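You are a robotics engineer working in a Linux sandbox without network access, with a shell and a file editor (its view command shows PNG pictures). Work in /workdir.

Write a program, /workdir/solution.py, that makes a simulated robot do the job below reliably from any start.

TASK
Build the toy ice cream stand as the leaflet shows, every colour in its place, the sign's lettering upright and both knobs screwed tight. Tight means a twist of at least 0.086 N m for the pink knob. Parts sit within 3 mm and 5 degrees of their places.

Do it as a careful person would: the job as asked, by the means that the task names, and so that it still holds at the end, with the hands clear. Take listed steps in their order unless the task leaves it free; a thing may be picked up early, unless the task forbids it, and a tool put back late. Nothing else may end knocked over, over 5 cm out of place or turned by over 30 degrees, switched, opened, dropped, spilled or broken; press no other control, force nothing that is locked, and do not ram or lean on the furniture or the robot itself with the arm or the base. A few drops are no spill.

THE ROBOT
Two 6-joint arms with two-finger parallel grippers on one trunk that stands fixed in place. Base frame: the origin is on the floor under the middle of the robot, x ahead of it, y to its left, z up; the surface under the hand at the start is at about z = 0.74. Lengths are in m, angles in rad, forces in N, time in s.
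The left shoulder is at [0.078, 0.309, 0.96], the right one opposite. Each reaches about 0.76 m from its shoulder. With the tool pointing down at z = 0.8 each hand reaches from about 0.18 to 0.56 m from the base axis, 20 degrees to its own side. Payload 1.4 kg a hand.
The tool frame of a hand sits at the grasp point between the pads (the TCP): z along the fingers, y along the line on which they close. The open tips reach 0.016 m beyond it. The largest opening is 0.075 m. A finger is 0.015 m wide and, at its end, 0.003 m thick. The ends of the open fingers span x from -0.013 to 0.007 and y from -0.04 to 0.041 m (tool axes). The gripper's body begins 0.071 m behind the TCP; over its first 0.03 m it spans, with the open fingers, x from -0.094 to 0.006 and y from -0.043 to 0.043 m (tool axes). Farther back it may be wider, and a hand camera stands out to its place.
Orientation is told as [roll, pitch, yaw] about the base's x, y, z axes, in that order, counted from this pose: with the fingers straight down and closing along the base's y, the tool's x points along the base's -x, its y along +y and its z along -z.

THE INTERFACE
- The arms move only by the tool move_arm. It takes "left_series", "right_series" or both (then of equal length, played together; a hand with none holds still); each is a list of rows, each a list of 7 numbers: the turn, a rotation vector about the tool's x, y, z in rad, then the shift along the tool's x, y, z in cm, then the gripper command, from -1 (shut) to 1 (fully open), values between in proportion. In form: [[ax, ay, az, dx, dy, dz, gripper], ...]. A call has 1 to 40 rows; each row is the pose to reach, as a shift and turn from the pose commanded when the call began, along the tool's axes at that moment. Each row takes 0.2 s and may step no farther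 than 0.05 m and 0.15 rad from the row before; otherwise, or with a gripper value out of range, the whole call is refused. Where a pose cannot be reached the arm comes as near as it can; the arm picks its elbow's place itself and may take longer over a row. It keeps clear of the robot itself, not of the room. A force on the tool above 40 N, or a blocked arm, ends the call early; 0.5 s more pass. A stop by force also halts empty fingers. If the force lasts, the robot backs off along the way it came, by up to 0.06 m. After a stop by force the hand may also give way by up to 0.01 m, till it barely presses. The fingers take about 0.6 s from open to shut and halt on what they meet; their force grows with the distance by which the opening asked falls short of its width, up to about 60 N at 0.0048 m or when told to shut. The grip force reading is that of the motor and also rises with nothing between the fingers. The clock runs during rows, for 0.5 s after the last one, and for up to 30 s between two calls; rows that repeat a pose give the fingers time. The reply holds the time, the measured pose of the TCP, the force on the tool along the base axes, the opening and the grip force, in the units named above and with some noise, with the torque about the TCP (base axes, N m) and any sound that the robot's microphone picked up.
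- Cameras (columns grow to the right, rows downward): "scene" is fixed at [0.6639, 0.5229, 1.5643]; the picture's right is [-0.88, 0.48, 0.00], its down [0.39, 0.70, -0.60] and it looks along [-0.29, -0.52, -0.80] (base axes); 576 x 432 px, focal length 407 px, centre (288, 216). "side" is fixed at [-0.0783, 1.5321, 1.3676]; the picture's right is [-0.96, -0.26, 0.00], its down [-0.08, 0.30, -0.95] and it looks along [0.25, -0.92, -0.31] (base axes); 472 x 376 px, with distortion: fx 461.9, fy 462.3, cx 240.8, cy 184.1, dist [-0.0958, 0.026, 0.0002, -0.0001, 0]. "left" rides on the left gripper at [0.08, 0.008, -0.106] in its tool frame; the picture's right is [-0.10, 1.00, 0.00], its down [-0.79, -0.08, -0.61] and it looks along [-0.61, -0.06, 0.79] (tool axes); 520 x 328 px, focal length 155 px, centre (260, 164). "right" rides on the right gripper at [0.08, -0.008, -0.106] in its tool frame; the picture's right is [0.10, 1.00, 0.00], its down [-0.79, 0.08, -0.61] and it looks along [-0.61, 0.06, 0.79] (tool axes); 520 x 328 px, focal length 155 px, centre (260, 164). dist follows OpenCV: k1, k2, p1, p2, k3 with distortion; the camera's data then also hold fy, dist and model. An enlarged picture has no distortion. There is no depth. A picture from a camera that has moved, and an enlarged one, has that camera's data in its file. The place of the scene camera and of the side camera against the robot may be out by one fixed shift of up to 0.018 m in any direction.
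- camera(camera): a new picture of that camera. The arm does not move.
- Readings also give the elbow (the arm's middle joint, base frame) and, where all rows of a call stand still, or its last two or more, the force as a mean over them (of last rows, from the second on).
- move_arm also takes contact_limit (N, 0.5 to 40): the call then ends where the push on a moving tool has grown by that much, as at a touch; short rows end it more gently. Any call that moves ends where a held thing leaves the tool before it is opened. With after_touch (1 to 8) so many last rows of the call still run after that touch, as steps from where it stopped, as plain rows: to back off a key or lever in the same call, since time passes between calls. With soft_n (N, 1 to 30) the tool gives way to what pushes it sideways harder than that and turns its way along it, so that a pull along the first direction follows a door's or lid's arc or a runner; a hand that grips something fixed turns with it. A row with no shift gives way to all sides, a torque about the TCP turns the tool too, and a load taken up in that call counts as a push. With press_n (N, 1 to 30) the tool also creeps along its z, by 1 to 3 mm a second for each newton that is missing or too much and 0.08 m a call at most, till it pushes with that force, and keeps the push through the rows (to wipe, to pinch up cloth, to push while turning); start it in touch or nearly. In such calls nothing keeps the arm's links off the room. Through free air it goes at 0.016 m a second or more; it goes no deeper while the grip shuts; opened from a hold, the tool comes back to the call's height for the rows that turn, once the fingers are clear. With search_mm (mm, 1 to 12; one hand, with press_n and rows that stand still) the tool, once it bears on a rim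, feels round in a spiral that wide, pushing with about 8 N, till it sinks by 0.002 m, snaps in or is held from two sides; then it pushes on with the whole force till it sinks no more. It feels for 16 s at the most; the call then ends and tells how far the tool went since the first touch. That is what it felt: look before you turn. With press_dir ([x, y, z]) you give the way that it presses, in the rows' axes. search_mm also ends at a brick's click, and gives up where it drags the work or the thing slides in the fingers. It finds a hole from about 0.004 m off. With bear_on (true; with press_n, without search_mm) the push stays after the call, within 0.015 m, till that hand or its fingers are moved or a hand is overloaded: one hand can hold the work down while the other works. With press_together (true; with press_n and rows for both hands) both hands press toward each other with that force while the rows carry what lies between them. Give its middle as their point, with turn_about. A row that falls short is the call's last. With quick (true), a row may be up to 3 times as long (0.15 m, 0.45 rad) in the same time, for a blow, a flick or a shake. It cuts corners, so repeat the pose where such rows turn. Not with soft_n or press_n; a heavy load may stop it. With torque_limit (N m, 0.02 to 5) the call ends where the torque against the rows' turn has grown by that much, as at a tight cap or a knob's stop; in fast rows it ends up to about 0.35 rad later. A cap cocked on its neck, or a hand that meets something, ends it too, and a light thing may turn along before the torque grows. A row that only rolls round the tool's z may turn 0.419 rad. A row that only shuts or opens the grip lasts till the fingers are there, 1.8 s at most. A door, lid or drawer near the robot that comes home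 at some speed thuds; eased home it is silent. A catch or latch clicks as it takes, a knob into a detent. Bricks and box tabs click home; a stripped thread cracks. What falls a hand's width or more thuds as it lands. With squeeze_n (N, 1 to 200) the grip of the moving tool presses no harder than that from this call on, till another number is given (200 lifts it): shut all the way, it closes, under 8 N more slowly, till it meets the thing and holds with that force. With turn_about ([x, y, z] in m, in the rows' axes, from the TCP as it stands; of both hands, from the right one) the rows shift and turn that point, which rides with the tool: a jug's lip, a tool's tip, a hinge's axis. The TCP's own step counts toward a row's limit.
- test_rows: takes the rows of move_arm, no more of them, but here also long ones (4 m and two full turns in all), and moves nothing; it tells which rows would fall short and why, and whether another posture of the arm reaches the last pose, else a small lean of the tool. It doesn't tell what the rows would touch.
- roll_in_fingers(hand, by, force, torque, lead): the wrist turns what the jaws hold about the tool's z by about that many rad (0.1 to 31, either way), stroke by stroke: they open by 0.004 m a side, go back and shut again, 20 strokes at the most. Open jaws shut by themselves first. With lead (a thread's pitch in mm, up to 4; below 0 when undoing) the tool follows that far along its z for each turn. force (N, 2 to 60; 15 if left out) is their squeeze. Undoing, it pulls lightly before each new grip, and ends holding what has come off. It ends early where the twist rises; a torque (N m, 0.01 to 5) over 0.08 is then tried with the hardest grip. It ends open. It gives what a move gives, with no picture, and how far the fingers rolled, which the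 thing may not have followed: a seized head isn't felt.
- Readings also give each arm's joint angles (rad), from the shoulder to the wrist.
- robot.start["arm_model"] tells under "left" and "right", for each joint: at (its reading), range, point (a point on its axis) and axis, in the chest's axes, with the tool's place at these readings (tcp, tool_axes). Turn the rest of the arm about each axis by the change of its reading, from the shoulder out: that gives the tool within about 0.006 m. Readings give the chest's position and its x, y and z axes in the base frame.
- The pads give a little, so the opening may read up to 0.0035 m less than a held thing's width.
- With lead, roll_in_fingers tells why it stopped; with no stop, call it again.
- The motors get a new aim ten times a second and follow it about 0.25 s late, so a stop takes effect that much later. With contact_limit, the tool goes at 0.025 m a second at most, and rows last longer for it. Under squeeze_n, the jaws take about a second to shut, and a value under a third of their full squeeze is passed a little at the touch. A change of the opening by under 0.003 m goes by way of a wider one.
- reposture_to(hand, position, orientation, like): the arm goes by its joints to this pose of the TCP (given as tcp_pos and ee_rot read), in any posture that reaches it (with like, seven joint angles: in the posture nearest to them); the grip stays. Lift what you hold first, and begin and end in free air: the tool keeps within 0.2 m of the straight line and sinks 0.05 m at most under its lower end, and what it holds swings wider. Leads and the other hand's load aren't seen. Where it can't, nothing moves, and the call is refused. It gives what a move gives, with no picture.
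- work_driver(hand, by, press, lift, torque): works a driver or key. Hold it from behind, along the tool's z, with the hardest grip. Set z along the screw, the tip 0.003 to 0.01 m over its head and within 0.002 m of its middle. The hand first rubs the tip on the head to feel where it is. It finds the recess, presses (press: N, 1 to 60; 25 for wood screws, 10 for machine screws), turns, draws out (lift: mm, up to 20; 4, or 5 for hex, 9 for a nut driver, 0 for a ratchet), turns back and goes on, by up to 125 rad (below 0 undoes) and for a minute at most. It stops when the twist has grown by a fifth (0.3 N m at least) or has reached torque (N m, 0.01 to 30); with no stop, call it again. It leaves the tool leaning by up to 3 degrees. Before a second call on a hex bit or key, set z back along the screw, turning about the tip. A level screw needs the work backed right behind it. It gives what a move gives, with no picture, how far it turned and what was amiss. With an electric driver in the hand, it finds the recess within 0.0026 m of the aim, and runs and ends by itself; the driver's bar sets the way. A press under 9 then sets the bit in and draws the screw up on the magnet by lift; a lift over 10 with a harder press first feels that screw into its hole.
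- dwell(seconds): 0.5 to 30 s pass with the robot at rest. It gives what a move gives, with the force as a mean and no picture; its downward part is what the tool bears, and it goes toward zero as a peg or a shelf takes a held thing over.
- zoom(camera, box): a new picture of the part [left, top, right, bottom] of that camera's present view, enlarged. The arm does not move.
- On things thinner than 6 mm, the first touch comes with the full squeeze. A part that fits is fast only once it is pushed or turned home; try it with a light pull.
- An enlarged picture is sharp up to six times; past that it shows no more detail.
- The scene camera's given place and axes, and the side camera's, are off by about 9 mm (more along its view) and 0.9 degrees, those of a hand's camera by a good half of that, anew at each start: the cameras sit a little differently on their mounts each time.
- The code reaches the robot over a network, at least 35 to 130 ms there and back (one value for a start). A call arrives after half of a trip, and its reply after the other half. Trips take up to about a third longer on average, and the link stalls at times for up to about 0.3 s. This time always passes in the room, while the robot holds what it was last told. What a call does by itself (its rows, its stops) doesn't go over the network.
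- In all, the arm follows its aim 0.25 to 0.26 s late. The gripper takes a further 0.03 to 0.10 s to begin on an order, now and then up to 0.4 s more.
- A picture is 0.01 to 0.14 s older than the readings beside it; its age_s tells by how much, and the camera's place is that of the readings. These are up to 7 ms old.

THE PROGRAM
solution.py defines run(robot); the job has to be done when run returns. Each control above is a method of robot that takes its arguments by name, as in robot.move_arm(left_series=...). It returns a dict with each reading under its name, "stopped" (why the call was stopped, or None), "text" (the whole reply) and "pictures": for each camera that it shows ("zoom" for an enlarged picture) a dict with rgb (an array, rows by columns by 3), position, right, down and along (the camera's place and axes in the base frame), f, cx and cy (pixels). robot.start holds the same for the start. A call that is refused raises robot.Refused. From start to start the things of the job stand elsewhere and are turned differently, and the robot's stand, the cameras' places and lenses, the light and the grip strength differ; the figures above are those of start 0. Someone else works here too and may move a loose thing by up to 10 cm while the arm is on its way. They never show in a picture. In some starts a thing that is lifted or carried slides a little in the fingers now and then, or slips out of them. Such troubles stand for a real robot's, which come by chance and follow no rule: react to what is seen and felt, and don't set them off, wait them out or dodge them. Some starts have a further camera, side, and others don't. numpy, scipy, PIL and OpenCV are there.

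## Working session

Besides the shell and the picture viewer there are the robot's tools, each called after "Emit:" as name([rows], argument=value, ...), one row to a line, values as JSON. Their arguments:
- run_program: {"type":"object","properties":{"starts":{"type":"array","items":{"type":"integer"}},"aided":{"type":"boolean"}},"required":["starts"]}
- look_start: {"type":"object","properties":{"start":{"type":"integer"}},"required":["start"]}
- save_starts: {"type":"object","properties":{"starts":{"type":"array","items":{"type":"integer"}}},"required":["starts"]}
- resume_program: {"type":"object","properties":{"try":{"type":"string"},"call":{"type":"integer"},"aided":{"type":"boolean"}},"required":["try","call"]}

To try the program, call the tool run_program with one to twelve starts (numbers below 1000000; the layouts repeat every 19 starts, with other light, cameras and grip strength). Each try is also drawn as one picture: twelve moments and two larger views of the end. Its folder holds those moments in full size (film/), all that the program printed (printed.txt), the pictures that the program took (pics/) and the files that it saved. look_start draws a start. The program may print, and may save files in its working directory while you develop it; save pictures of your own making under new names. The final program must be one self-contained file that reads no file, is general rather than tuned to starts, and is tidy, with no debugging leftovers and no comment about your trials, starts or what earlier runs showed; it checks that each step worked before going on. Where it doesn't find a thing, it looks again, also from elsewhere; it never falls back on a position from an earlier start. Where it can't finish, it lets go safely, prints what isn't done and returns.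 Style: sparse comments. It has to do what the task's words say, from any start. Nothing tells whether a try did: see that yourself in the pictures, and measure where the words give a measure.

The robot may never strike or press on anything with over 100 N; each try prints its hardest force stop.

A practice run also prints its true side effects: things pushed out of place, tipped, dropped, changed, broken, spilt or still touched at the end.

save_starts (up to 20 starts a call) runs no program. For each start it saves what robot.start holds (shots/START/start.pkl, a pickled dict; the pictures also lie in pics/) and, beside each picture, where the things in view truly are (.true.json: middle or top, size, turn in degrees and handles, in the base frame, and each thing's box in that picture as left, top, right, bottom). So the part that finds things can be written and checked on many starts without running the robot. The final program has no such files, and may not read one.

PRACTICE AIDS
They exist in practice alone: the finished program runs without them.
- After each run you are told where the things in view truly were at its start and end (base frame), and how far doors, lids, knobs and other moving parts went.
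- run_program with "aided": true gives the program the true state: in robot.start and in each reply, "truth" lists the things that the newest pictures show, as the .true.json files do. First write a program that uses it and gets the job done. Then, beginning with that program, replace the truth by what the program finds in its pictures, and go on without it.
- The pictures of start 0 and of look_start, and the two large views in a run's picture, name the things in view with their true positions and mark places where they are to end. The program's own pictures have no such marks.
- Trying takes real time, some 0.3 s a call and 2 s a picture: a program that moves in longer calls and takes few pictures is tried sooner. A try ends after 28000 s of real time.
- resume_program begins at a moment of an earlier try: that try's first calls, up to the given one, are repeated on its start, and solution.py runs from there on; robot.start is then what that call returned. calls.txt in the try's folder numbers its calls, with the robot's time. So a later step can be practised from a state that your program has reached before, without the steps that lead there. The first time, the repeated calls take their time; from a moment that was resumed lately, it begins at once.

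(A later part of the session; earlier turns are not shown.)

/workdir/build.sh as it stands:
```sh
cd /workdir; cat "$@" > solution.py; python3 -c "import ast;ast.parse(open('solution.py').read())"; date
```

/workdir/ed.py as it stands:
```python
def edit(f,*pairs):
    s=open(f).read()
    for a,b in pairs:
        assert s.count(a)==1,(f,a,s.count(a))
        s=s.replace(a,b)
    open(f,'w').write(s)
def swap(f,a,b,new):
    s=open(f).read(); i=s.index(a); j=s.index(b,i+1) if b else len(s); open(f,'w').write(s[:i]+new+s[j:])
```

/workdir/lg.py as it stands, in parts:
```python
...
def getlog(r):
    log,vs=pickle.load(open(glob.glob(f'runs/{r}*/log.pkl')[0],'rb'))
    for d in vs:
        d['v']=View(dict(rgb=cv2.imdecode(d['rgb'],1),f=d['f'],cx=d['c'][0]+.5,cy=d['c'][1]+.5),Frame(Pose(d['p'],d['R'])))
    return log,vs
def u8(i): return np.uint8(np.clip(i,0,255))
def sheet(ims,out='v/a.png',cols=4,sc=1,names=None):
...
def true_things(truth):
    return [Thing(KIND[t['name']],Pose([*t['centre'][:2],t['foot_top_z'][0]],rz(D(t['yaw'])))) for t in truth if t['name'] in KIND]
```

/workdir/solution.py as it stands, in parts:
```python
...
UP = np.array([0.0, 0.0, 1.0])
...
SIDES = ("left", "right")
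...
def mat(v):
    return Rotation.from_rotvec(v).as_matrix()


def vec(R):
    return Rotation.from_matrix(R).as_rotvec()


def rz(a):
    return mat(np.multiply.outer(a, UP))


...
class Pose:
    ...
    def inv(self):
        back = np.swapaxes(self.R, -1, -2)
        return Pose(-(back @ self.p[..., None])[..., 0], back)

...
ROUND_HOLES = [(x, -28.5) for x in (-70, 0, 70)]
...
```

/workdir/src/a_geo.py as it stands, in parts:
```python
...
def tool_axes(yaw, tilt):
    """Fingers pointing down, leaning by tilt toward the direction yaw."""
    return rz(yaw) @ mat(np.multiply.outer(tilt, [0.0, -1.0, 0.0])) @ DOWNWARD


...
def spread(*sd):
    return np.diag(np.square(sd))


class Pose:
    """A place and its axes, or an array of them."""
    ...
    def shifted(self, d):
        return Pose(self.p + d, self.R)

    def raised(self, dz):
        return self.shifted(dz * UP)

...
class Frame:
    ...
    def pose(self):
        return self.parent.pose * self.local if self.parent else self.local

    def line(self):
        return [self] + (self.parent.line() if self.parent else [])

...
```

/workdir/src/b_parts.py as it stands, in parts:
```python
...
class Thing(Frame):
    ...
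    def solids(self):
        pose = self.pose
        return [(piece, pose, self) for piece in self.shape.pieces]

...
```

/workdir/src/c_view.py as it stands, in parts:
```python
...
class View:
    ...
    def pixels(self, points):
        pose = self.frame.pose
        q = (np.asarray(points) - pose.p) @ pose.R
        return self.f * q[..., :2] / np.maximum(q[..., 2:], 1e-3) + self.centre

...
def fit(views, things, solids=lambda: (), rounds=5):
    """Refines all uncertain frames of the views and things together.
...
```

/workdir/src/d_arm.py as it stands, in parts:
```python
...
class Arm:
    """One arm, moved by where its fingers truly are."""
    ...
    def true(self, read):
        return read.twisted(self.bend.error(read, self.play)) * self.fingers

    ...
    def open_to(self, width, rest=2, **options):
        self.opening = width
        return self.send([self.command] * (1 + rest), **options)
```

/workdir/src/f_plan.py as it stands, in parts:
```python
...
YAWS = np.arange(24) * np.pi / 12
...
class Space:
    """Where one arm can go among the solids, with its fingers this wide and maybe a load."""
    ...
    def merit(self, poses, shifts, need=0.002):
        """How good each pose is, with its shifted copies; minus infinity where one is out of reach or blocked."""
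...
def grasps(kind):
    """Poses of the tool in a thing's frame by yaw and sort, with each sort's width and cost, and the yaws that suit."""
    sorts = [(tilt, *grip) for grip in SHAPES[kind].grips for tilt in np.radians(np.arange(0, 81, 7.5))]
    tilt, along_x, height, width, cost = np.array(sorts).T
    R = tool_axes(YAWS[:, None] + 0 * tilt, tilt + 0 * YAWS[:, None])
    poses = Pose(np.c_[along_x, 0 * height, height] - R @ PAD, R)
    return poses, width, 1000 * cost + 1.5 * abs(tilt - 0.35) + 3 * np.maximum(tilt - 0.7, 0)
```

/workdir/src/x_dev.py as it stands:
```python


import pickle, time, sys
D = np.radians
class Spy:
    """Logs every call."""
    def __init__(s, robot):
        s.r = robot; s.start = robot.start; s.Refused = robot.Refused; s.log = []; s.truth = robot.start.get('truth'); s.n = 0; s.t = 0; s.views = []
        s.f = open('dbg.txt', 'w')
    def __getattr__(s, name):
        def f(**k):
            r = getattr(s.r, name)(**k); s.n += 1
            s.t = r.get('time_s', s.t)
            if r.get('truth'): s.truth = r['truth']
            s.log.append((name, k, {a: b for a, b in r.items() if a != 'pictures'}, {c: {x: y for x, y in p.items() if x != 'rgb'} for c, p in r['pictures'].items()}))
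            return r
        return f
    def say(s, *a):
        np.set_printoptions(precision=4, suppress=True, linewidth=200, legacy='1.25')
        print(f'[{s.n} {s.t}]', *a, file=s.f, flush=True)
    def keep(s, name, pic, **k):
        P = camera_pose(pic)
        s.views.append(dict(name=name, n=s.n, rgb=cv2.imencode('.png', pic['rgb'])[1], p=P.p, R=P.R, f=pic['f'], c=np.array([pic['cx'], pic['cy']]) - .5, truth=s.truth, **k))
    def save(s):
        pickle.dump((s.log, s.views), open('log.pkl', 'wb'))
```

```bash
cd /workdir; python3 - <<'EOF'
exec(open('ed.py').read())
edit('src/f_plan.py',("R = tool_axes(YAWS[:, None] + 0 * tilt, tilt + 0 * YAWS[:, None])","R = rz(YAWS)[:, None] @ tool_axes(0.0, tilt)"))
EOF
export OMP_NUM_THREADS=1 OPENBLAS_NUM_THREADS=1; (python3 e15.py 0 1 2 3 4 5 6 7 8 9 > /tmp/a.txt 2>&1 &) ; python3 e15.py 10 11 12 13 14 15 16 17 18 > /tmp/b.txt 2>&1; sleep 12; cat /tmp/a.txt /tmp/b.txt
```

```text
/workdir/e15.py:24: RuntimeWarning: invalid value encountered in multiply
  if t is None: m1=0*m2+0; m1[:]=2.5
0:  con:l22(3.9) con:l22(3.9) con:r22(3.9) pin:r15(3.5) yel:l15(3.5) blu:l22(3.4) bro:r7(3.3) gre:l15(3.5) pur:l15(3.5) swi:l15/g1(2.5) che:r15/g1(3.1) tof:r22(4.0) pos:r37(3.3) pos:r30(3.5) sig:NONE kno:l22(4.2) kno:r22(4.1) 92s
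1:  con:l22(3.9) con:l22(3.9) con:r45(3.1) pin:r15(3.5) yel:l22(3.4) blu:r15(3.5) bro:r15(3.5) gre:r15(3.5) pur:l30(3.1) swi:r30/g1(1.8) che:r15/g1(3.1) tof:r22(4.0) pos:r45(2.6) pos:r30(3.5) sig:r37/g5(1.9) kno:l30(4.0) kno:r30(4.0) 59s
2:  con:l22(3.9) con:r15(3.9) con:r37(3.5) pin:r15(3.5) yel:l22(3.4) blu:r22(3.4) bro:r15(3.5) gre:r15(3.5) pur:l22(3.4) swi:l15/g1(2.5) che:r22/g1(2.9) tof:r22(4.0) pos:r37(2.7) pos:r30(3.5) sig:l37/g3(2.5) kno:l22(4.1) kno:r22(4.0) 68s
3:  con:l22(3.9) con:l22(3.9) con:r15(3.9) pin:r15(3.5) yel:l15(3.5) blu:r15(3.5) bro:r15(3.5) gre:l15(3.5) pur:l22(3.3) swi:l22/g1(2.4) che:r30/g1(2.6) tof:NONE pos:r30(2.6) pos:r30(3.5) sig:l37/g3(2.2) kno:l22(4.1) kno:r30(4.0) 65s
4:  con:l22(3.9) con:l22(3.9) con:r22(3.9) pin:r15(3.5) yel:l15(3.4) blu:r22(3.1) bro:r15(3.5) gre:l22(3.4) pur:l30(2.9) swi:l15/g1(2.5) che:r22/g1(2.9) tof:r30(3.8) pos:r37(3.1) pos:r60(1.9) sig:l30/g1(3.0) kno:l22(4.2) kno:l45(3.3) 62s
5:  con:r22(3.9) con:l22(3.9) con:l52(2.5) pin:r15(3.5) yel:r15(3.5) blu:r15(3.5) bro:r15(3.5) gre:l37(2.8) pur:l37(2.8) swi:NONE che:r15/g1(3.1) tof:NONE pos:r37(2.7) pos:r30(3.5) sig:r45/g4(0.8) kno:l37(3.8) kno:r30(3.9) 56s
6:  con:l22(3.9) con:r22(3.9) con:r22(3.9) pin:r15(3.5) yel:l15(3.5) blu:r15(3.5) bro:r22(3.4) gre:l15(3.5) pur:l15(3.5) swi:r37/g2(1.8) che:l22/g1(2.8) tof:r22(4.0) pos:r30(3.3) pos:r30(3.5) sig:l30/g1(3.0) kno:r22(4.2) kno:l22(4.2) 63s
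7:  con:r22(3.9) con:l22(3.9) con:r37(3.5) pin:r15(3.5) yel:l15(3.5) blu:r15(3.5) bro:r15(3.5) gre:l15(3.5) pur:l30(3.1) swi:l22/g1(2.4) che:r15/g1(3.1) tof:r22(4.0) pos:r37(2.7) pos:r37(3.3) sig:r30/g1(2.6) kno:l30(4.0) kno:r22(4.1) 65s
/workdir/e15.py:24: RuntimeWarning: invalid value encountered in multiply
  if t is None: m1=0*m2+0; m1[:]=2.5
10:  con:l22(3.9) con:l22(3.9) con:r30(3.7) pin:r15(3.5) yel:l15(3.5) blu:r30(3.1) bro:r15(3.5) gre:l15(3.5) pur:l30(3.1) swi:l15/g1(2.5) che:l15/g1(2.9) tof:l30(3.8) pos:r37(2.7) pos:r60(1.7) sig:l30/g1(3.0) kno:l22(4.2) kno:l37(3.8) 68s
11:  con:r22(3.9) con:l30(3.7) con:l30(3.7) pin:r15(3.5) yel:l30(3.1) blu:NONE bro:r15(3.5) gre:r22(3.4) pur:l30(3.1) swi:r30/g1(2.1) che:r22/g1(2.9) tof:r37(3.6) pos:r37(2.7) pos:r45(2.9) sig:r30/g1(3.0) kno:r22(4.2) kno:l37(3.8) 40s
12:  con:l22(3.9) con:l22(3.9) con:r45(3.1) pin:r15(3.5) yel:l37(2.8) blu:NONE bro:r15(3.5) gre:r15(3.5) pur:r37(2.8) swi:l22/g1(2.4) che:r15/g1(3.1) tof:r22(4.0) pos:r37(2.6) pos:r30(3.5) sig:NONE kno:l37(3.8) kno:r22(3.9) 55s
13:  con:r22(3.9) con:l22(3.9) con:l22(3.9) pin:NONE yel:l15(3.5) blu:r22(3.4) bro:r15(3.5) gre:l22(3.2) pur:l30(3.1) swi:l15/g1(2.5) che:r15/g1(3.1) tof:l30(3.8) pos:r30(3.5) pos:l45(2.9) sig:NONE kno:l22(4.2) kno:l37(3.8) 54s
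14:  con:r22(3.9) con:l22(3.9) con:l30(3.7) pin:r22(3.4) yel:l37(2.8) blu:r30(3.1) bro:r22(3.4) gre:l15(3.5) pur:r15(3.5) swi:l15/g1(2.5) che:r22/g1(2.9) tof:r22(3.8) pos:r52(2.5) pos:r30(3.5) sig:NONE kno:l37(3.4) kno:r22(4.1) 58s
15:  con:l22(3.9) con:r22(3.8) con:l37(3.3) pin:r15(3.5) yel:l15(3.5) blu:r15(3.5) bro:r15(3.5) gre:r15(3.5) pur:l30(3.1) swi:l15/g1(2.5) che:r15/g1(3.1) tof:r30(3.8) pos:r37(2.7) pos:r30(3.5) sig:r30/g1(2.7) kno:r30(4.0) kno:r22(4.1) 67s
16:  con:l22(3.9) con:r22(3.9) con:l45(2.7) pin:r22(3.4) yel:l15(3.5) blu:r15(3.5) bro:r22(3.4) gre:l15(3.5) pur:l22(3.4) swi:l30/g1(2.1) che:NONE tof:r22(4.0) pos:r52(2.2) pos:r52(2.4) sig:r45/g8(0.4) kno:l30(4.0) kno:r30(4.0) 64s
17:  con:l22(3.9) con:r22(3.9) con:l22(3.9) pin:r15(3.5) yel:l15(3.5) blu:r15(3.5) bro:r15(3.5) gre:r37(2.1) pur:l22(3.4) swi:l15/g1(2.5) che:r15/g1(3.1) tof:r22(4.0) pos:r37(2.6) pos:r30(3.5) sig:NONE kno:r30(4.0) kno:r22(4.2) 58s
18:  con:l22(3.9) con:r22(3.9) con:r22(3.9) pin:NONE yel:l22(3.4) blu:r15(3.5) bro:r15(3.5) gre:l15(3.5) pur:l22(3.1) swi:l15/g1(2.5) che:r15/g1(3.1) tof:r22(4.0) pos:r30(3.1) pos:r30(3.5) sig:r45/g8(0.4) kno:l22(4.2) kno:r22(4.1) 76s
```

```bash
cd /workdir; tail -n 2 /tmp/a.txt; cat > e16.py <<'EOF'
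exec(open('lg.py').read())
def load(n):
    st=pickle.load(open(f'shots/{n}/start.pkl','rb')); seen={}
    for cam in('scene','side','left','right'):
        for t in json.load(open(f'shots/{n}/pics/000_{cam}.true.json'))['things']: seen[(t['name'],*t['centre'])]=t
    T=true_things(list(seen.values()))
    class R: start=st
    return T,[t for t in T if t.kind=='counter'][0],[Arm(R,s) for s in SIDES]
if __name__=='__main__' and len(sys.argv)==1:
  for n,kind,h,z in[(3,'toffee',2,142),(5,'toffee',2,142),(5,'swirl',0,142),(11,'blue',2,74),(12,'blue',2,74),(13,'pink',0,74),(18,'pink',0,74),(16,'cherry',1,142)]+[(n,'sign',0,174) for n in(0,12,13,14,17,16,18,5)]:
    T,C,arms=load(n); t=[t for t in T if t.kind==kind][0]; seat=C.pose*Pose(np.r_[ROUND_HOLES[h] if kind!='sign' else (0,44.5),z]/1000)
    G,w,cost=grasps(kind); flat=Pose(G.p.reshape(-1,3),G.R.reshape(-1,3,3)); print(n,kind,t.pose.p,'%.0f'%np.degrees(t.pose.yaw),'seat',seat.p,'%.0f'%np.degrees(seat.yaw))
    if kind=='sign': T=[C,t]
    ok=np.ones(24,bool) if kind!='sign' else np.arange(24)%12==0
    for a in arms:
        f=lambda m:''.join('x' if v else '.' for v in np.isfinite(m.reshape(24,-1)[ok].max(0))[:11 if kind!='sign' else 77])
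        sol=[s for x in T for s in x.solids()]
        if kind!='sign': print('  ',a.side[0],'pick',f(Space(a,sol+[TRUNK],w[0]+.02).merit(t.pose*flat,[0*UP,.06*UP])),'notrunk',f(Space(a,sol,w[0]+.02).merit(t.pose*flat,[0*UP,.06*UP])),'place',f(Space(a,[],w[0]+.012).merit(seat*flat,[0*UP,.025*UP])))
        else:
            for nm,m in(('pick ',Space(a,sol+[TRUNK],w[0]+.02).merit(t.pose*flat,[0*UP,.06*UP])),('place',Space(a,Thing(kind,seat).solids(),w[0]+.012).merit(seat*flat,[0*UP,.068*UP]))):
                m=np.isfinite(m.reshape(24,14,11))[::12].any(0); print('  ',a.side[0],nm,' '.join(''.join('x' if v else '.' for v in r[:9]) for r in m[::2]))
EOF
python3 e16.py
```

```text
6:  con:l22(3.9) con:r22(3.9) con:r22(3.9) pin:r15(3.5) yel:l15(3.5) blu:r15(3.5) bro:r22(3.4) gre:l15(3.5) pur:l15(3.5) swi:r37/g2(1.8) che:l22/g1(2.8) tof:r22(4.0) pos:r30(3.3) pos:r30(3.5) sig:l30/g1(3.0) kno:r22(4.2) kno:l22(4.2) 63s
7:  con:r22(3.9) con:l22(3.9) con:r37(3.5) pin:r15(3.5) yel:l15(3.5) blu:r15(3.5) bro:r15(3.5) gre:l15(3.5) pur:l30(3.1) swi:l22/g1(2.4) che:r15/g1(3.1) tof:r22(4.0) pos:r37(2.7) pos:r37(3.3) sig:r30/g1(2.6) kno:l30(4.0) kno:r22(4.1) 65s
3 toffee [ 0.222 -0.087  0.74 ] 156 seat [ 0.3885 -0.1308  0.882 ] -86
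   l pick ....x...... notrunk xxxxxxx.... place ...xxxxxxxx
   r pick ........... notrunk xxxxxxx.... place xxxxxxxxxxx
5 toffee [ 0.621 -0.048  0.74 ] 106 seat [ 0.4415 -0.15    0.882 ] -90
   l pick ........... notrunk ........... place .....xxxxxx
   r pick ........... notrunk ........... place xxxxxxxxxxx
5 swirl [ 0.672 -0.082  0.74 ] 86 seat [ 0.4415 -0.01    0.882 ] -90
   l pick ........... notrunk ........... place ..xxxxxxxxx
   r pick ........... notrunk ........... place xxxxxxxxxxx
11 blue [ 0.605 -0.299  0.74 ] 158 seat [0.5518 0.0251 0.814 ] 56
   l pick ........... notrunk ........... place ...xxxxxxxx
   r pick ...x....... notrunk ...x....... place ....xxxxxxx
12 blue [ 0.689 -0.332  0.74 ] 98 seat [ 0.4307 -0.1855  0.814 ] -89
   l pick ........... notrunk ........... place .....xxxxxx
   r pick ........... notrunk ........... place xxxxxxxxxxx
13 pink [ 0.231 -0.228  0.74 ] -102 seat [ 0.38   -0.0362  0.814 ] 10
   l pick ........... notrunk ...xxxx.... place xxxxxxxxxxx
   r pick ........... notrunk xxxxxxx.... place xxxxxxxxxxx
18 pink [ 0.211 -0.312  0.74 ] 139 seat [ 0.3181 -0.039   0.814 ] -88
   l pick ........... notrunk .....xx.... place xxxxxxxxxxx
   r pick ........... notrunk xxxxxxx.... place xxxxxxxxxxx
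16 cherry [ 0.653 -0.026  0.74 ] -127 seat [0.4295 0.01   0.882 ] -90
   l pick ........... notrunk ........... place xxxxxxxxxxx
   r pick ........... notrunk ........... place x.xxxxxxxxx
0 sign [0.197 0.015 0.74 ] -96 seat [0.3974 0.0121 0.914 ] -86
   l pick  ......... ......... ......... ......... ......... ......... .........
   l place ..xxx.... ..xxxxxx. ...xx.... ..xxxxxx. ...xx.... ..xxxxxx. ...xx....
   r pick  ......... ......... ......... ......... ......... ......... .........
   r place ...xx.... ...xx.... ...xxxxx. ....x.... ...xxxxx. ....x.... ..xxxxxx.
12 sign [ 0.357 -0.108  0.74 ] -89 seat [ 0.5025 -0.1142  0.914 ] -89
   l pick  .xx...... .xx...... ..x...... .xx...... ..x...... .xx...... .........
   l place ......... ......... ......... .......x. ......... .......x. .........
   r pick  .xx...... .xx...... .xx...... .xx...... .xx...... .xx...... .xx......
   r place ......... ......... ......xx. ......... ......xx. ......... .........
13 sign [0.198 0.052 0.74 ] -93 seat [0.4363 0.0478 0.914 ] 10
   l pick  ......... ......... ......... ......... ......... ......... .........
   l place ...xx.... ..xxxxxx. ...xx.... ..xxxxxx. ...xx.... ..xxxxxx. ....x....
   r pick  ......... ......... ......... ......... ......... ......... .........
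   r place ....x.... ....xxxx. ......... ...xxxxx. ......... ...xxxxx. .........
14 sign [ 0.335 -0.03   0.74 ] -90 seat [ 0.5092 -0.0438  0.914 ] -104
   l pick  xxxxx.... xxxxxxx.. xxxxx.... xxxxxxx.. xxxxx.... xxxxxxx.. xxxxx....
   l place ......... ......... ......... ......... ......... ......... .........
   r pick  xxxxx.... xxxxx.... xxxxxxx.. xxxxx.... xxxxxxx.. xxxxx.... xxxxxx...
   r place ......... ......... ....xxxx. ......... ....xxxx. ......... ....xxxx.
17 sign [ 0.194 -0.093  0.74 ] -92 seat [ 0.409 -0.104  0.914] -99
   l pick  ......... ......... ......... ......... ......... ......... .........
   l place ......... .....xxx. ......... .....xxx. ......... .....xxx. .........
   r pick  ......... ......... ......... ......... ......... ......... .........
   r place ..xxx.... ..xxx.... .xxxxxxx. ..xxx.... .xxxxxxx. ..xxx.... xxxxxxxx.
16 sign [0.347 0.014 0.74 ] -96 seat [0.5025 0.01   0.914 ] -90
   l pick  xxxxx.... xxxxxx... xxxxx.... xxxxxx... xxxxx.... xxxx..... xxxxx....
   l place ......... ......xx. ......... ......xx. ......... .....xxx. .........
   r pick  xxxxx.... xxxxx.... xxxxxxx.. xxxxx.... xxxxxxx.. xxxxx.... xxxxxxx..
   r place ......... ......... ......xx. ......... ......xx. ......... ......xx.
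18 sign [ 0.221 -0.072  0.74 ] -85 seat [ 0.3935 -0.1064  0.914 ] -88
   l pick  ......... ......... ......... ......... ......... ......... xx.......
   l place ......... ....xxxx. ......... ....xxxx. ......... ...xxxxx. .........
   r pick  ......... ......... ......... ......... ......x.. ......... .....xx..
   r place xxxxx.... ..xxx.... xxxxxxxx. ..xxx.... xxxxxxxx. ..xxx.... xxxxxxxx.
5 sign [ 0.348 -0.064  0.74 ] -88 seat [ 0.5145 -0.08    0.914 ] -90
   l pick  xxxxx.... xxxxxxx.. xxxxx.... xxxxxxx.. .xxxx.... xxxxxxx.. .xxxx....
   l place ......... ......... ......... .......x. ......... .......x. .........
   r pick  xxxxx.... xxxxx.... xxxxxxx.. xxxxx.... xxxxxxx.. xxxxx.... xxxxxxx..
   r place ......... ......... ......xx. ......... ......xx. ......... ......xx.
```

```bash
cd /workdir; cat > e17.py <<'EOF'
exec(open('lg.py').read())
from scipy.optimize import least_squares
V={}
for n in (0,1,2,3,4,5,6,7,8,9):
    log,vs=getlog(f'011_start{n}'); C=true_things(vs[0]['truth'])[0]; w=vs[0]['v']; v=vs[1]['v']; w.frame=v.frame; v.frame.cov=spread(.012,.012,.02,.02,.02,.02)
    T=true_things(vs[0]['truth']); fit([w],[C],rounds=5); v.frame.cov=spread(.006,.006,.006,.01,.01,.01); fit([v,w],T); V[n]=w
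def box(p): return np.array([[x,y,z] for z in(p[3],p[2]) for x,y in((p[0],-p[1]),(p[0],p[1]),(p[4],p[1]),(p[4],-p[1]))])
obs=[(0,0,(267,32)),(0,4,(269,52)),(1,0,(223,55)),(1,4,(225,76)),(2,0,(298,33)),(2,4,(299,53)),(5,0,(376,20)),(5,4,(378,41)),(6,1,(350,38)),(6,5,(348,57)),(7,1,(396,32)),(7,5,(393,51)),(3,0,(274,368)),(3,4,(275,397)),(8,1,(324,20)),(4,0,(277,32)),(9,0,(275,37))]
r=least_squares(lambda p:np.concatenate([V[n].pixels(box(p)[k])-u for n,k,u in obs]),[.15,.4,.85,.9,-.1],loss='soft_l1'); print(r.x,r.fun.round())
ims=[]
for n in (0,1,3,6,7,9):
    im=u8(V[n].rgb*1.5); u=np.int32(V[n].pixels(box(r.x)))
    for a,b in((0,1),(4,5),(0,4),(1,5),(0,3),(1,2)): cv2.line(im,tuple(u[a]),tuple(u[b]),(255,0,0),1)
    ims.append(im)
sheet(ims,cols=3,sc=.75)
st=pickle.load(open('shots/0/start.pkl','rb')); print(st['arm_model']['left']['point'],st['arm_model']['left']['range'])
EOF
python3 e17.py
```

```text
[ 0.1622  0.4322  0.793   0.8531 -0.1   ] [-0. -3. -2. -4. -2.  2. -2. -1.  1. -2. -2. -0.  2.  1. -3.  2. -0. -1. -1.  1.  1.  0. -0.  3. -2.  1. -3. -2.  0.  4. -0. -2. -0.  1.]
[[0.06, 0.3, -0.0409], [0.0777, 0.3093, 0.0], [0.0777, 0.3093, 0.0], [0.1005, 0.3213, 0.2627], [0.3233, 0.4384, 0.2459], [0.358, 0.4566, 0.1717], [0.3227, 0.4385, 0.1366]] [[-2.58309, 3.01942], [-1.53589, 2.05949], [0.0, 0.0], [0.03491, 3.05433], [-1.53589, 1.53589], [0.03491, 3.10669], [-2.05949, 2.05949]]
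```

View /workdir/v/a.png

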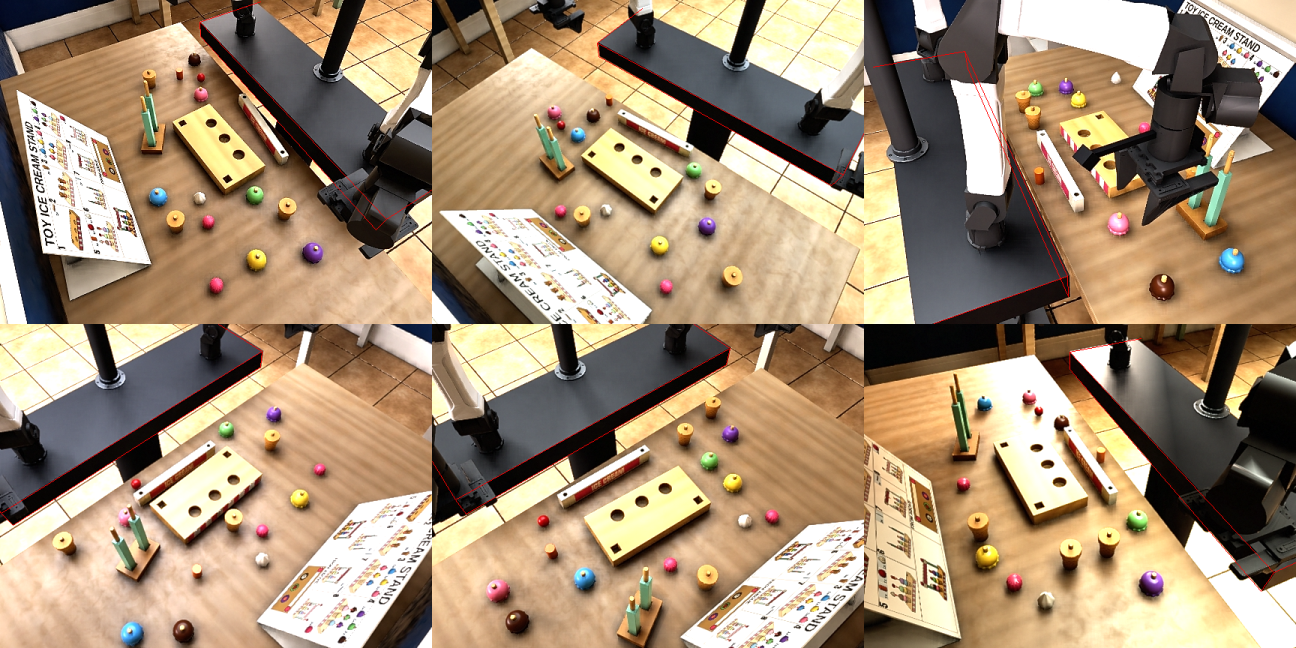

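```bash
cd /workdir; cat > exp.py <<'EOF'
def run(robot):
    robot=Spy(robot)
    try: go(robot)
    finally: robot.save()
def go(robot):
    a=Arm(robot,'right')
    def test(poses,w):
        steps=[a.command.inv()*r for r in poses]
        rows=[[*map(float,vec(s.R)),*map(float,100*s.p),2*w/.075-1] for s in steps]
        return robot.test_rows(right_series=rows)['text']
    for w in (.075,.035):
      for tilt in(0,15,30,45):
        P=[Pose([x,-.05,.765],tool_axes(D(90),D(tilt))) for x in np.arange(.27,.16,-.005)]
        robot.say('w',w,'tilt',tilt,test([P[0].raised(.1)]+P,w)[:420])
    for z in(.8,.84,.88):
        P=[Pose([x,-.05,z],tool_axes(D(90),D(20))) for x in np.arange(.27,.12,-.005)]
        robot.say('z',z,test([P[0].raised(.1)]+P,.035)[:420])
    for yaw in(0,45):
        P=[Pose([x,-.25,.765],tool_axes(D(yaw),D(10))) for x in np.arange(.35,.16,-.005)]
        robot.say('yaw',yaw,test([P[0].raised(.1)]+P,.06)[:420])
EOF
bash build.sh src/[a-w]_*.py src/x_dev.py exp.py
cat > e18.py <<'EOF'
a=sys.argv if 0 else None
exec(open('e16.py').read().split("if __name__")[0])
ims=[]
for n in (5,11,12,16,13,18):
    T,C,arms=load(n); im=np.full((480,520,3),255,np.uint8); px=lambda p:np.int32(np.c_[260-p[:,1]*500,480-p[:,0]*600*5/6-40])
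    col=dict(pink=(255,120,160),yellow=(230,200,0),blue=(0,120,255),brown=(90,40,10),green=(0,180,0),purple=(140,0,200),cherry=(255,0,0),toffee=(255,120,0),swirl=(170,170,170),post=(0,200,160),cone=(190,140,60))
    for t in T:
        cv2.fillConvexPoly(im,cv2.convexHull(px(t.pose(t.shape.vertices))),col.get(t.kind,(220,210,170)))
    cv2.fillConvexPoly(im,px(np.array([[.16,.43],[.16,-.43],[-.1,-.43],[-.1,.43]])),(60,60,60))
    for a in arms: cv2.circle(im,tuple(px(a.chain.base[None])[0]),8,(255,0,0),-1); cv2.circle(im,tuple(px(a.chain.base[None])[0]),300,(255,0,0),1)
    cv2.putText(im,str(n),(5,30),0,1,(0,0,0),2); ims.append(im)
sheet(ims,cols=3,sc=.8)
EOF
python3 e18.py
```

```text
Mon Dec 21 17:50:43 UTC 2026
```

Emit:
run_program(starts=[0], aided=true)

```text
start 0: the program ran to its end; ended at 1 s after 13 calls; force stops 0; side effects: none; picture: runs/012_start0/film.png
truly, at the start (base frame, m): toy ice cream counter middle [0.353, 0.009, 0.758], turned -86.0 degrees; toy cone middle [0.565, 0.172, 0.773], turned -76.0 degrees; pink toy scoop middle [0.288, -0.204, 0.762], turned 14.0 degrees; brown toy scoop middle [0.222, -0.373, 0.762], turned -62.0 degrees; toy cream swirl middle [0.476, 0.13, 0.757], turned -176.0 degrees; toy cone middle [0.411, -0.338, 0.773], turned 139.0 degrees; yellow toy scoop middle [0.438, 0.341, 0.762], turned -159.0 degrees; green toy scoop middle [0.345, 0.197, 0.762], turned -71.0 degrees; toy cherry middle [0.248, -0.278, 0.754], turned 32.0 degrees; toy cone middle [0.308, 0.278, 0.773], turned 123.0 degrees; blue toy scoop middle [0.572, 0.074, 0.762], turned -83.0 degrees; purple toy scoop middle [0.311, 0.394, 0.762], turned 85.0 degrees; toy toffee stick middle [0.307, -0.324, 0.759], turned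 110.0 degrees; green post middle [0.515, -0.089, 0.851], turned -121.0 degrees; green post middle [0.486, -0.137, 0.851], turned -121.0 degrees; ice cream sign middle [0.197, 0.015, 0.76], turned -96.0 degrees
truly, at the end (base frame, m): toy ice cream counter middle [0.353, 0.009, 0.758], turned -86.0 degrees; toy cone middle [0.565, 0.172, 0.773], turned -76.0 degrees; pink toy scoop middle [0.288, -0.204, 0.762], turned 14.0 degrees; brown toy scoop middle [0.222, -0.373, 0.762], turned -62.0 degrees; toy cream swirl middle [0.476, 0.13, 0.757], turned -176.0 degrees; toy cone middle [0.411, -0.338, 0.773], turned 139.0 degrees; yellow toy scoop middle [0.438, 0.341, 0.762], turned -159.0 degrees; green toy scoop middle [0.345, 0.197, 0.762], turned -71.0 degrees; toy cherry middle [0.248, -0.278, 0.754], turned 32.0 degrees; toy cone middle [0.308, 0.278, 0.773], turned 123.0 degrees; blue toy scoop middle [0.572, 0.074, 0.762], turned -83.0 degrees; purple toy scoop middle [0.311, 0.394, 0.762], turned 85.0 degrees; toy toffee stick middle [0.307, -0.324, 0.759], turned 110.0 degrees; green post middle [0.515, -0.089, 0.851], turned -121.0 degrees; green post middle [0.486, -0.137, 0.851], turned -121.0 degrees; ice cream sign middle [0.197, 0.015, 0.76], turned -96.0 degrees
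```

View /workdir/v/a.png

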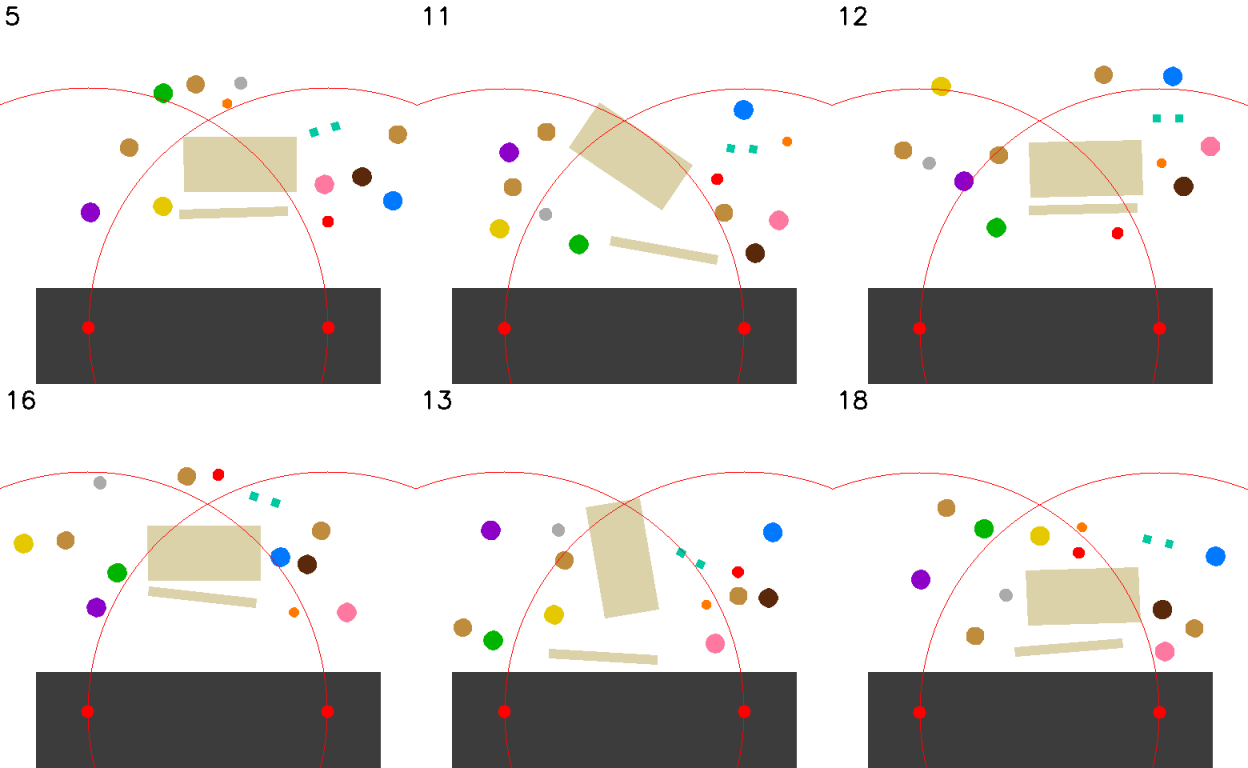

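```bash
cd /workdir; cat $(ls -d runs/* | tail -1)/dbg.txt | cut -c1-330
```

```text
[1 0] w 0.075 tilt 0 right hand would fall short: row 12, 13, 14, 15, 16, 17, 18, 19, 20, 21, 22, 23, 24 (row 12: the arm would meet the robot's body; short by 0.007 m and 0.0 rad; no clear posture reaches the last pose from here)
[2 0] w 0.075 tilt 15 right hand would fall short: row 12, 13, 14, 15, 16, 17, 18, 19, 20, 21, 22, 23, 24 (row 12: the arm would meet the robot's body; short by 0.007 m and 0.0 rad; no clear posture reaches the last pose from here)
[3 0] w 0.075 tilt 30 right hand would fall short: row 12, 13, 14, 15, 16, 17, 18, 19, 20, 21, 22, 23, 24 (row 12: the arm would meet the robot's body; short by 0.007 m and 0.0 rad; no clear posture reaches the last pose from here)
[4 0] w 0.075 tilt 45 right hand would fall short: row 12, 13, 14, 15, 16, 17, 18, 19, 20, 21, 22, 23, 24 (row 12: the arm would meet the robot's body; short by 0.008 m and 0.0 rad; no clear posture reaches the last pose from here)
[5 0] w 0.035 tilt 0 right hand would fall short: row 12, 13, 14, 15, 16, 17, 18, 19, 20, 21, 22, 23, 24 (row 12: the arm would meet the robot's body; short by 0.007 m and 0.0 rad; no clear posture reaches the last pose from here)
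[6 0] w 0.035 tilt 15 right hand would fall short: row 12, 13, 14, 15, 16, 17, 18, 19, 20, 21, 22, 23, 24 (row 12: the arm would meet the robot's body; short by 0.007 m and 0.0 rad; no clear posture reaches the last pose from here)
[7 0] w 0.035 tilt 30 right hand would fall short: row 12, 13, 14, 15, 16, 17, 18, 19, 20, 21, 22, 23, 24 (row 12: the arm would meet the robot's body; short by 0.007 m and 0.0 rad; no clear posture reaches the last pose from here)
[8 0] w 0.035 tilt 45 right hand would fall short: row 12, 13, 14, 15, 16, 17, 18, 19, 20, 21, 22, 23, 24 (row 12: the arm would meet the robot's body; short by 0.008 m and 0.0 rad; no clear posture reaches the last pose from here)
[9 0] z 0.8 right hand would fall short: row 12, 13, 14, 15, 16, 17, 18, 19, 20, 21, 22, 23, 24, 25, 26, 27, 28, 29, 30, 31, 32 (row 12: the arm would meet the robot's body; short by 0.007 m and 0.0 rad; no clear posture reaches the last pose from here)
[10 0] z 0.84 right hand would fall short: row 15, 16, 17, 18, 19, 20, 21, 22, 23, 24, 25, 26, 27, 28, 29, 30, 31, 32 (row 15: the arm would meet the robot's body; short by 0.007 m and 0.0 rad; no clear posture reaches the last pose from here)
[11 0] z 0.88 every row is in reach
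[12 0] yaw 0 right hand would fall short: row 18, 19, 20, 21, 22, 23, 24, 25, 26, 27, 28, 29, 30, 31, 32, 33, 34, 35, 36, 37, 38, 39 (row 18: the arm would meet the robot's body; short by 0.004 m and 0.0 rad; no clear posture reaches the last pose from here; it does with the tool turned by [0.0, 0.524, 0.0] rad about the base ax
[13 0] yaw 45 right hand would fall short: row 25, 26, 27, 28, 29, 30, 31, 32, 33, 34, 35, 36, 37, 38, 39 (row 25: the arm would meet the robot's body; short by 0.007 m and 0.0 rad; no clear posture reaches the last pose from here)
```

```bash
cd /workdir; cat > exp.py <<'EOF'
import re
def run(robot):
    robot=Spy(robot)
    try: go(robot)
    finally: robot.save()
def go(robot):
    a=Arm(robot,'right')
    def test(poses,w):
        steps=[a.command.inv()*r for r in poses]
        rows=[[*map(float,vec(s.R)),*map(float,100*s.p),2*w/.075-1] for s in steps]
        return robot.test_rows(right_series=rows)['text']
    def limit(R,z,w,y=-.05,x0=.30):
        lo=None
        for step in(.006,.0005):
            xs=x0-np.arange(36)*step; P=[Pose([x,y,z],R) for x in xs]
            t=test([P[0].shifted([.03,0,.1])]+P,w); m=re.search(r'\(row (\d+): (.*?); short by ([\d.]+)',t)
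            if not m: return 'free'
            k=int(m.group(1))-2
            if 'body' not in m.group(2): return m.group(2)[:12]
            x0=xs[k]+.016
        return '%.1f'%(xs[k]*1000)
    for w in (.075,.03):
        a.open_to(w)
        for yaw in ((90,0,30,60) if w<.05 else (90,)):
            robot.say('w',w,'yaw',yaw,[(int(round(z*1000)),limit(tool_axes(D(yaw),0),z,w)) for z in np.arange(.70,.875,.01)])
    for lean in (10,20,30):
        robot.say('lean',lean,[(t,limit(mat([0,D(lean),0])@tool_axes(D(90),D(t)),.77,.03)) for t in (0,15,30,45)])
EOF
bash build.sh src/[a-w]_*.py src/x_dev.py exp.py
```

```text
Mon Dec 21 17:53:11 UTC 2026
```

Emit:
run_program(starts=[0], aided=true)

```text
start 0: the program ran to its end; ended at 14 s after 205 calls; force stops 0; side effects: none; picture: runs/013_start0/film.png
truly, at the start (base frame, m): toy ice cream counter middle [0.353, 0.009, 0.758], turned -86.0 degrees; toy cone middle [0.565, 0.172, 0.773], turned -76.0 degrees; pink toy scoop middle [0.288, -0.204, 0.762], turned 14.0 degrees; brown toy scoop middle [0.222, -0.373, 0.762], turned -62.0 degrees; toy cream swirl middle [0.476, 0.13, 0.757], turned -176.0 degrees; toy cone middle [0.411, -0.338, 0.773], turned 139.0 degrees; yellow toy scoop middle [0.438, 0.341, 0.762], turned -159.0 degrees; green toy scoop middle [0.345, 0.197, 0.762], turned -71.0 degrees; toy cherry middle [0.248, -0.278, 0.754], turned 32.0 degrees; toy cone middle [0.308, 0.278, 0.773], turned 123.0 degrees; blue toy scoop middle [0.572, 0.074, 0.762], turned -83.0 degrees; purple toy scoop middle [0.311, 0.394, 0.762], turned 85.0 degrees; toy toffee stick middle [0.307, -0.324, 0.759], turned 110.0 degrees; green post middle [0.515, -0.089, 0.851], turned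 -121.0 degrees; green post middle [0.486, -0.137, 0.851], turned -121.0 degrees; ice cream sign middle [0.197, 0.015, 0.76], turned -96.0 degrees
truly, at the end (base frame, m): toy ice cream counter middle [0.353, 0.009, 0.758], turned -86.0 degrees; toy cone middle [0.565, 0.172, 0.773], turned -76.0 degrees; pink toy scoop middle [0.288, -0.204, 0.762], turned 14.0 degrees; brown toy scoop middle [0.222, -0.373, 0.762], turned -62.0 degrees; toy cream swirl middle [0.476, 0.13, 0.757], turned -176.0 degrees; toy cone middle [0.411, -0.338, 0.773], turned 139.0 degrees; yellow toy scoop middle [0.438, 0.341, 0.762], turned -159.0 degrees; green toy scoop middle [0.345, 0.197, 0.762], turned -71.0 degrees; toy cherry middle [0.248, -0.278, 0.754], turned 32.0 degrees; toy cone middle [0.308, 0.278, 0.773], turned 123.0 degrees; blue toy scoop middle [0.572, 0.074, 0.762], turned -83.0 degrees; purple toy scoop middle [0.311, 0.394, 0.762], turned 85.0 degrees; toy toffee stick middle [0.307, -0.324, 0.759], turned 110.0 degrees; green post middle [0.515, -0.089, 0.851], turned -121.0 degrees; green post middle [0.486, -0.137, 0.851], turned -121.0 degrees; ice cream sign middle [0.197, 0.015, 0.76], turned -96.0 degrees
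```

```bash
cd /workdir; cat $(ls -d runs/* | tail -1)/dbg.txt | tr -d "'(" | sed 's/), / | /g; s/, /:/g'
```

```text
[37 1.2] w 0.075 yaw 90 [700:202.0 | 710:220.0 | 720:220.0 | 730:223.5 | 740:224.5 | 750:224.5 | 760:224.5 | 770:223.5 | 780:224.5 | 790:224.5 | 800:224.5 | 810:220.0 | 820:216.0 | 830:212.5 | 840:208.0 | 850:204.5 | 860:203.0 | 870:201.5)]
[74 4.6] w 0.03 yaw 90 [700:202.0 | 710:204.0 | 720:204.0 | 730:204.0 | 740:204.0 | 750:204.0 | 760:204.0 | 770:204.0 | 780:204.0 | 790:201.5 | 800:201.5 | 810:198.0 | 820:194.5 | 830:189.5 | 840:186.0 | 850:182.5 | 860:180.5 | 870:178.0)]
[110 4.6] w 0.03 yaw 0 [700:263.5 | 710:263.5 | 720:263.0 | 730:263.0 | 740:258.5 | 750:251.0 | 760:167.5 | 770:167.5 | 780:167.0 | 790:167.0 | 800:167.0 | 810:167.0 | 820:167.0 | 830:167.0 | 840:167.0 | 850:167.0 | 860:167.0 | 870:167.0)]
[146 4.6] w 0.03 yaw 30 [700:248.5 | 710:248.5 | 720:248.5 | 730:248.5 | 740:245.5 | 750:239.0 | 760:186.0 | 770:186.0 | 780:186.0 | 790:186.0 | 800:186.0 | 810:184.5 | 820:182.0 | 830:180.5 | 840:178.5 | 850:176.5 | 860:175.0 | 870:175.0)]
[182 4.6] w 0.03 yaw 60 [700:211.5 | 710:211.5 | 720:211.0 | 730:211.0 | 740:209.0 | 750:205.5 | 760:198.5 | 770:198.5 | 780:198.5 | 790:198.5 | 800:198.5 | 810:195.5 | 820:192.0 | 830:188.0 | 840:185.0 | 850:181.5 | 860:181.0 | 870:179.0)]
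[190 4.6] lean 10 [0:191.0 | 15:191.5 | 30:192.5 | 45:195.0)]
[198 4.6] lean 20 [0:180.0 | 15:181.0 | 30:183.5 | 45:186.5)]
[205 4.6] lean 30 [0:joint 4 at i | 15:174.5 | 30:176.5 | 45:178.0)]
```

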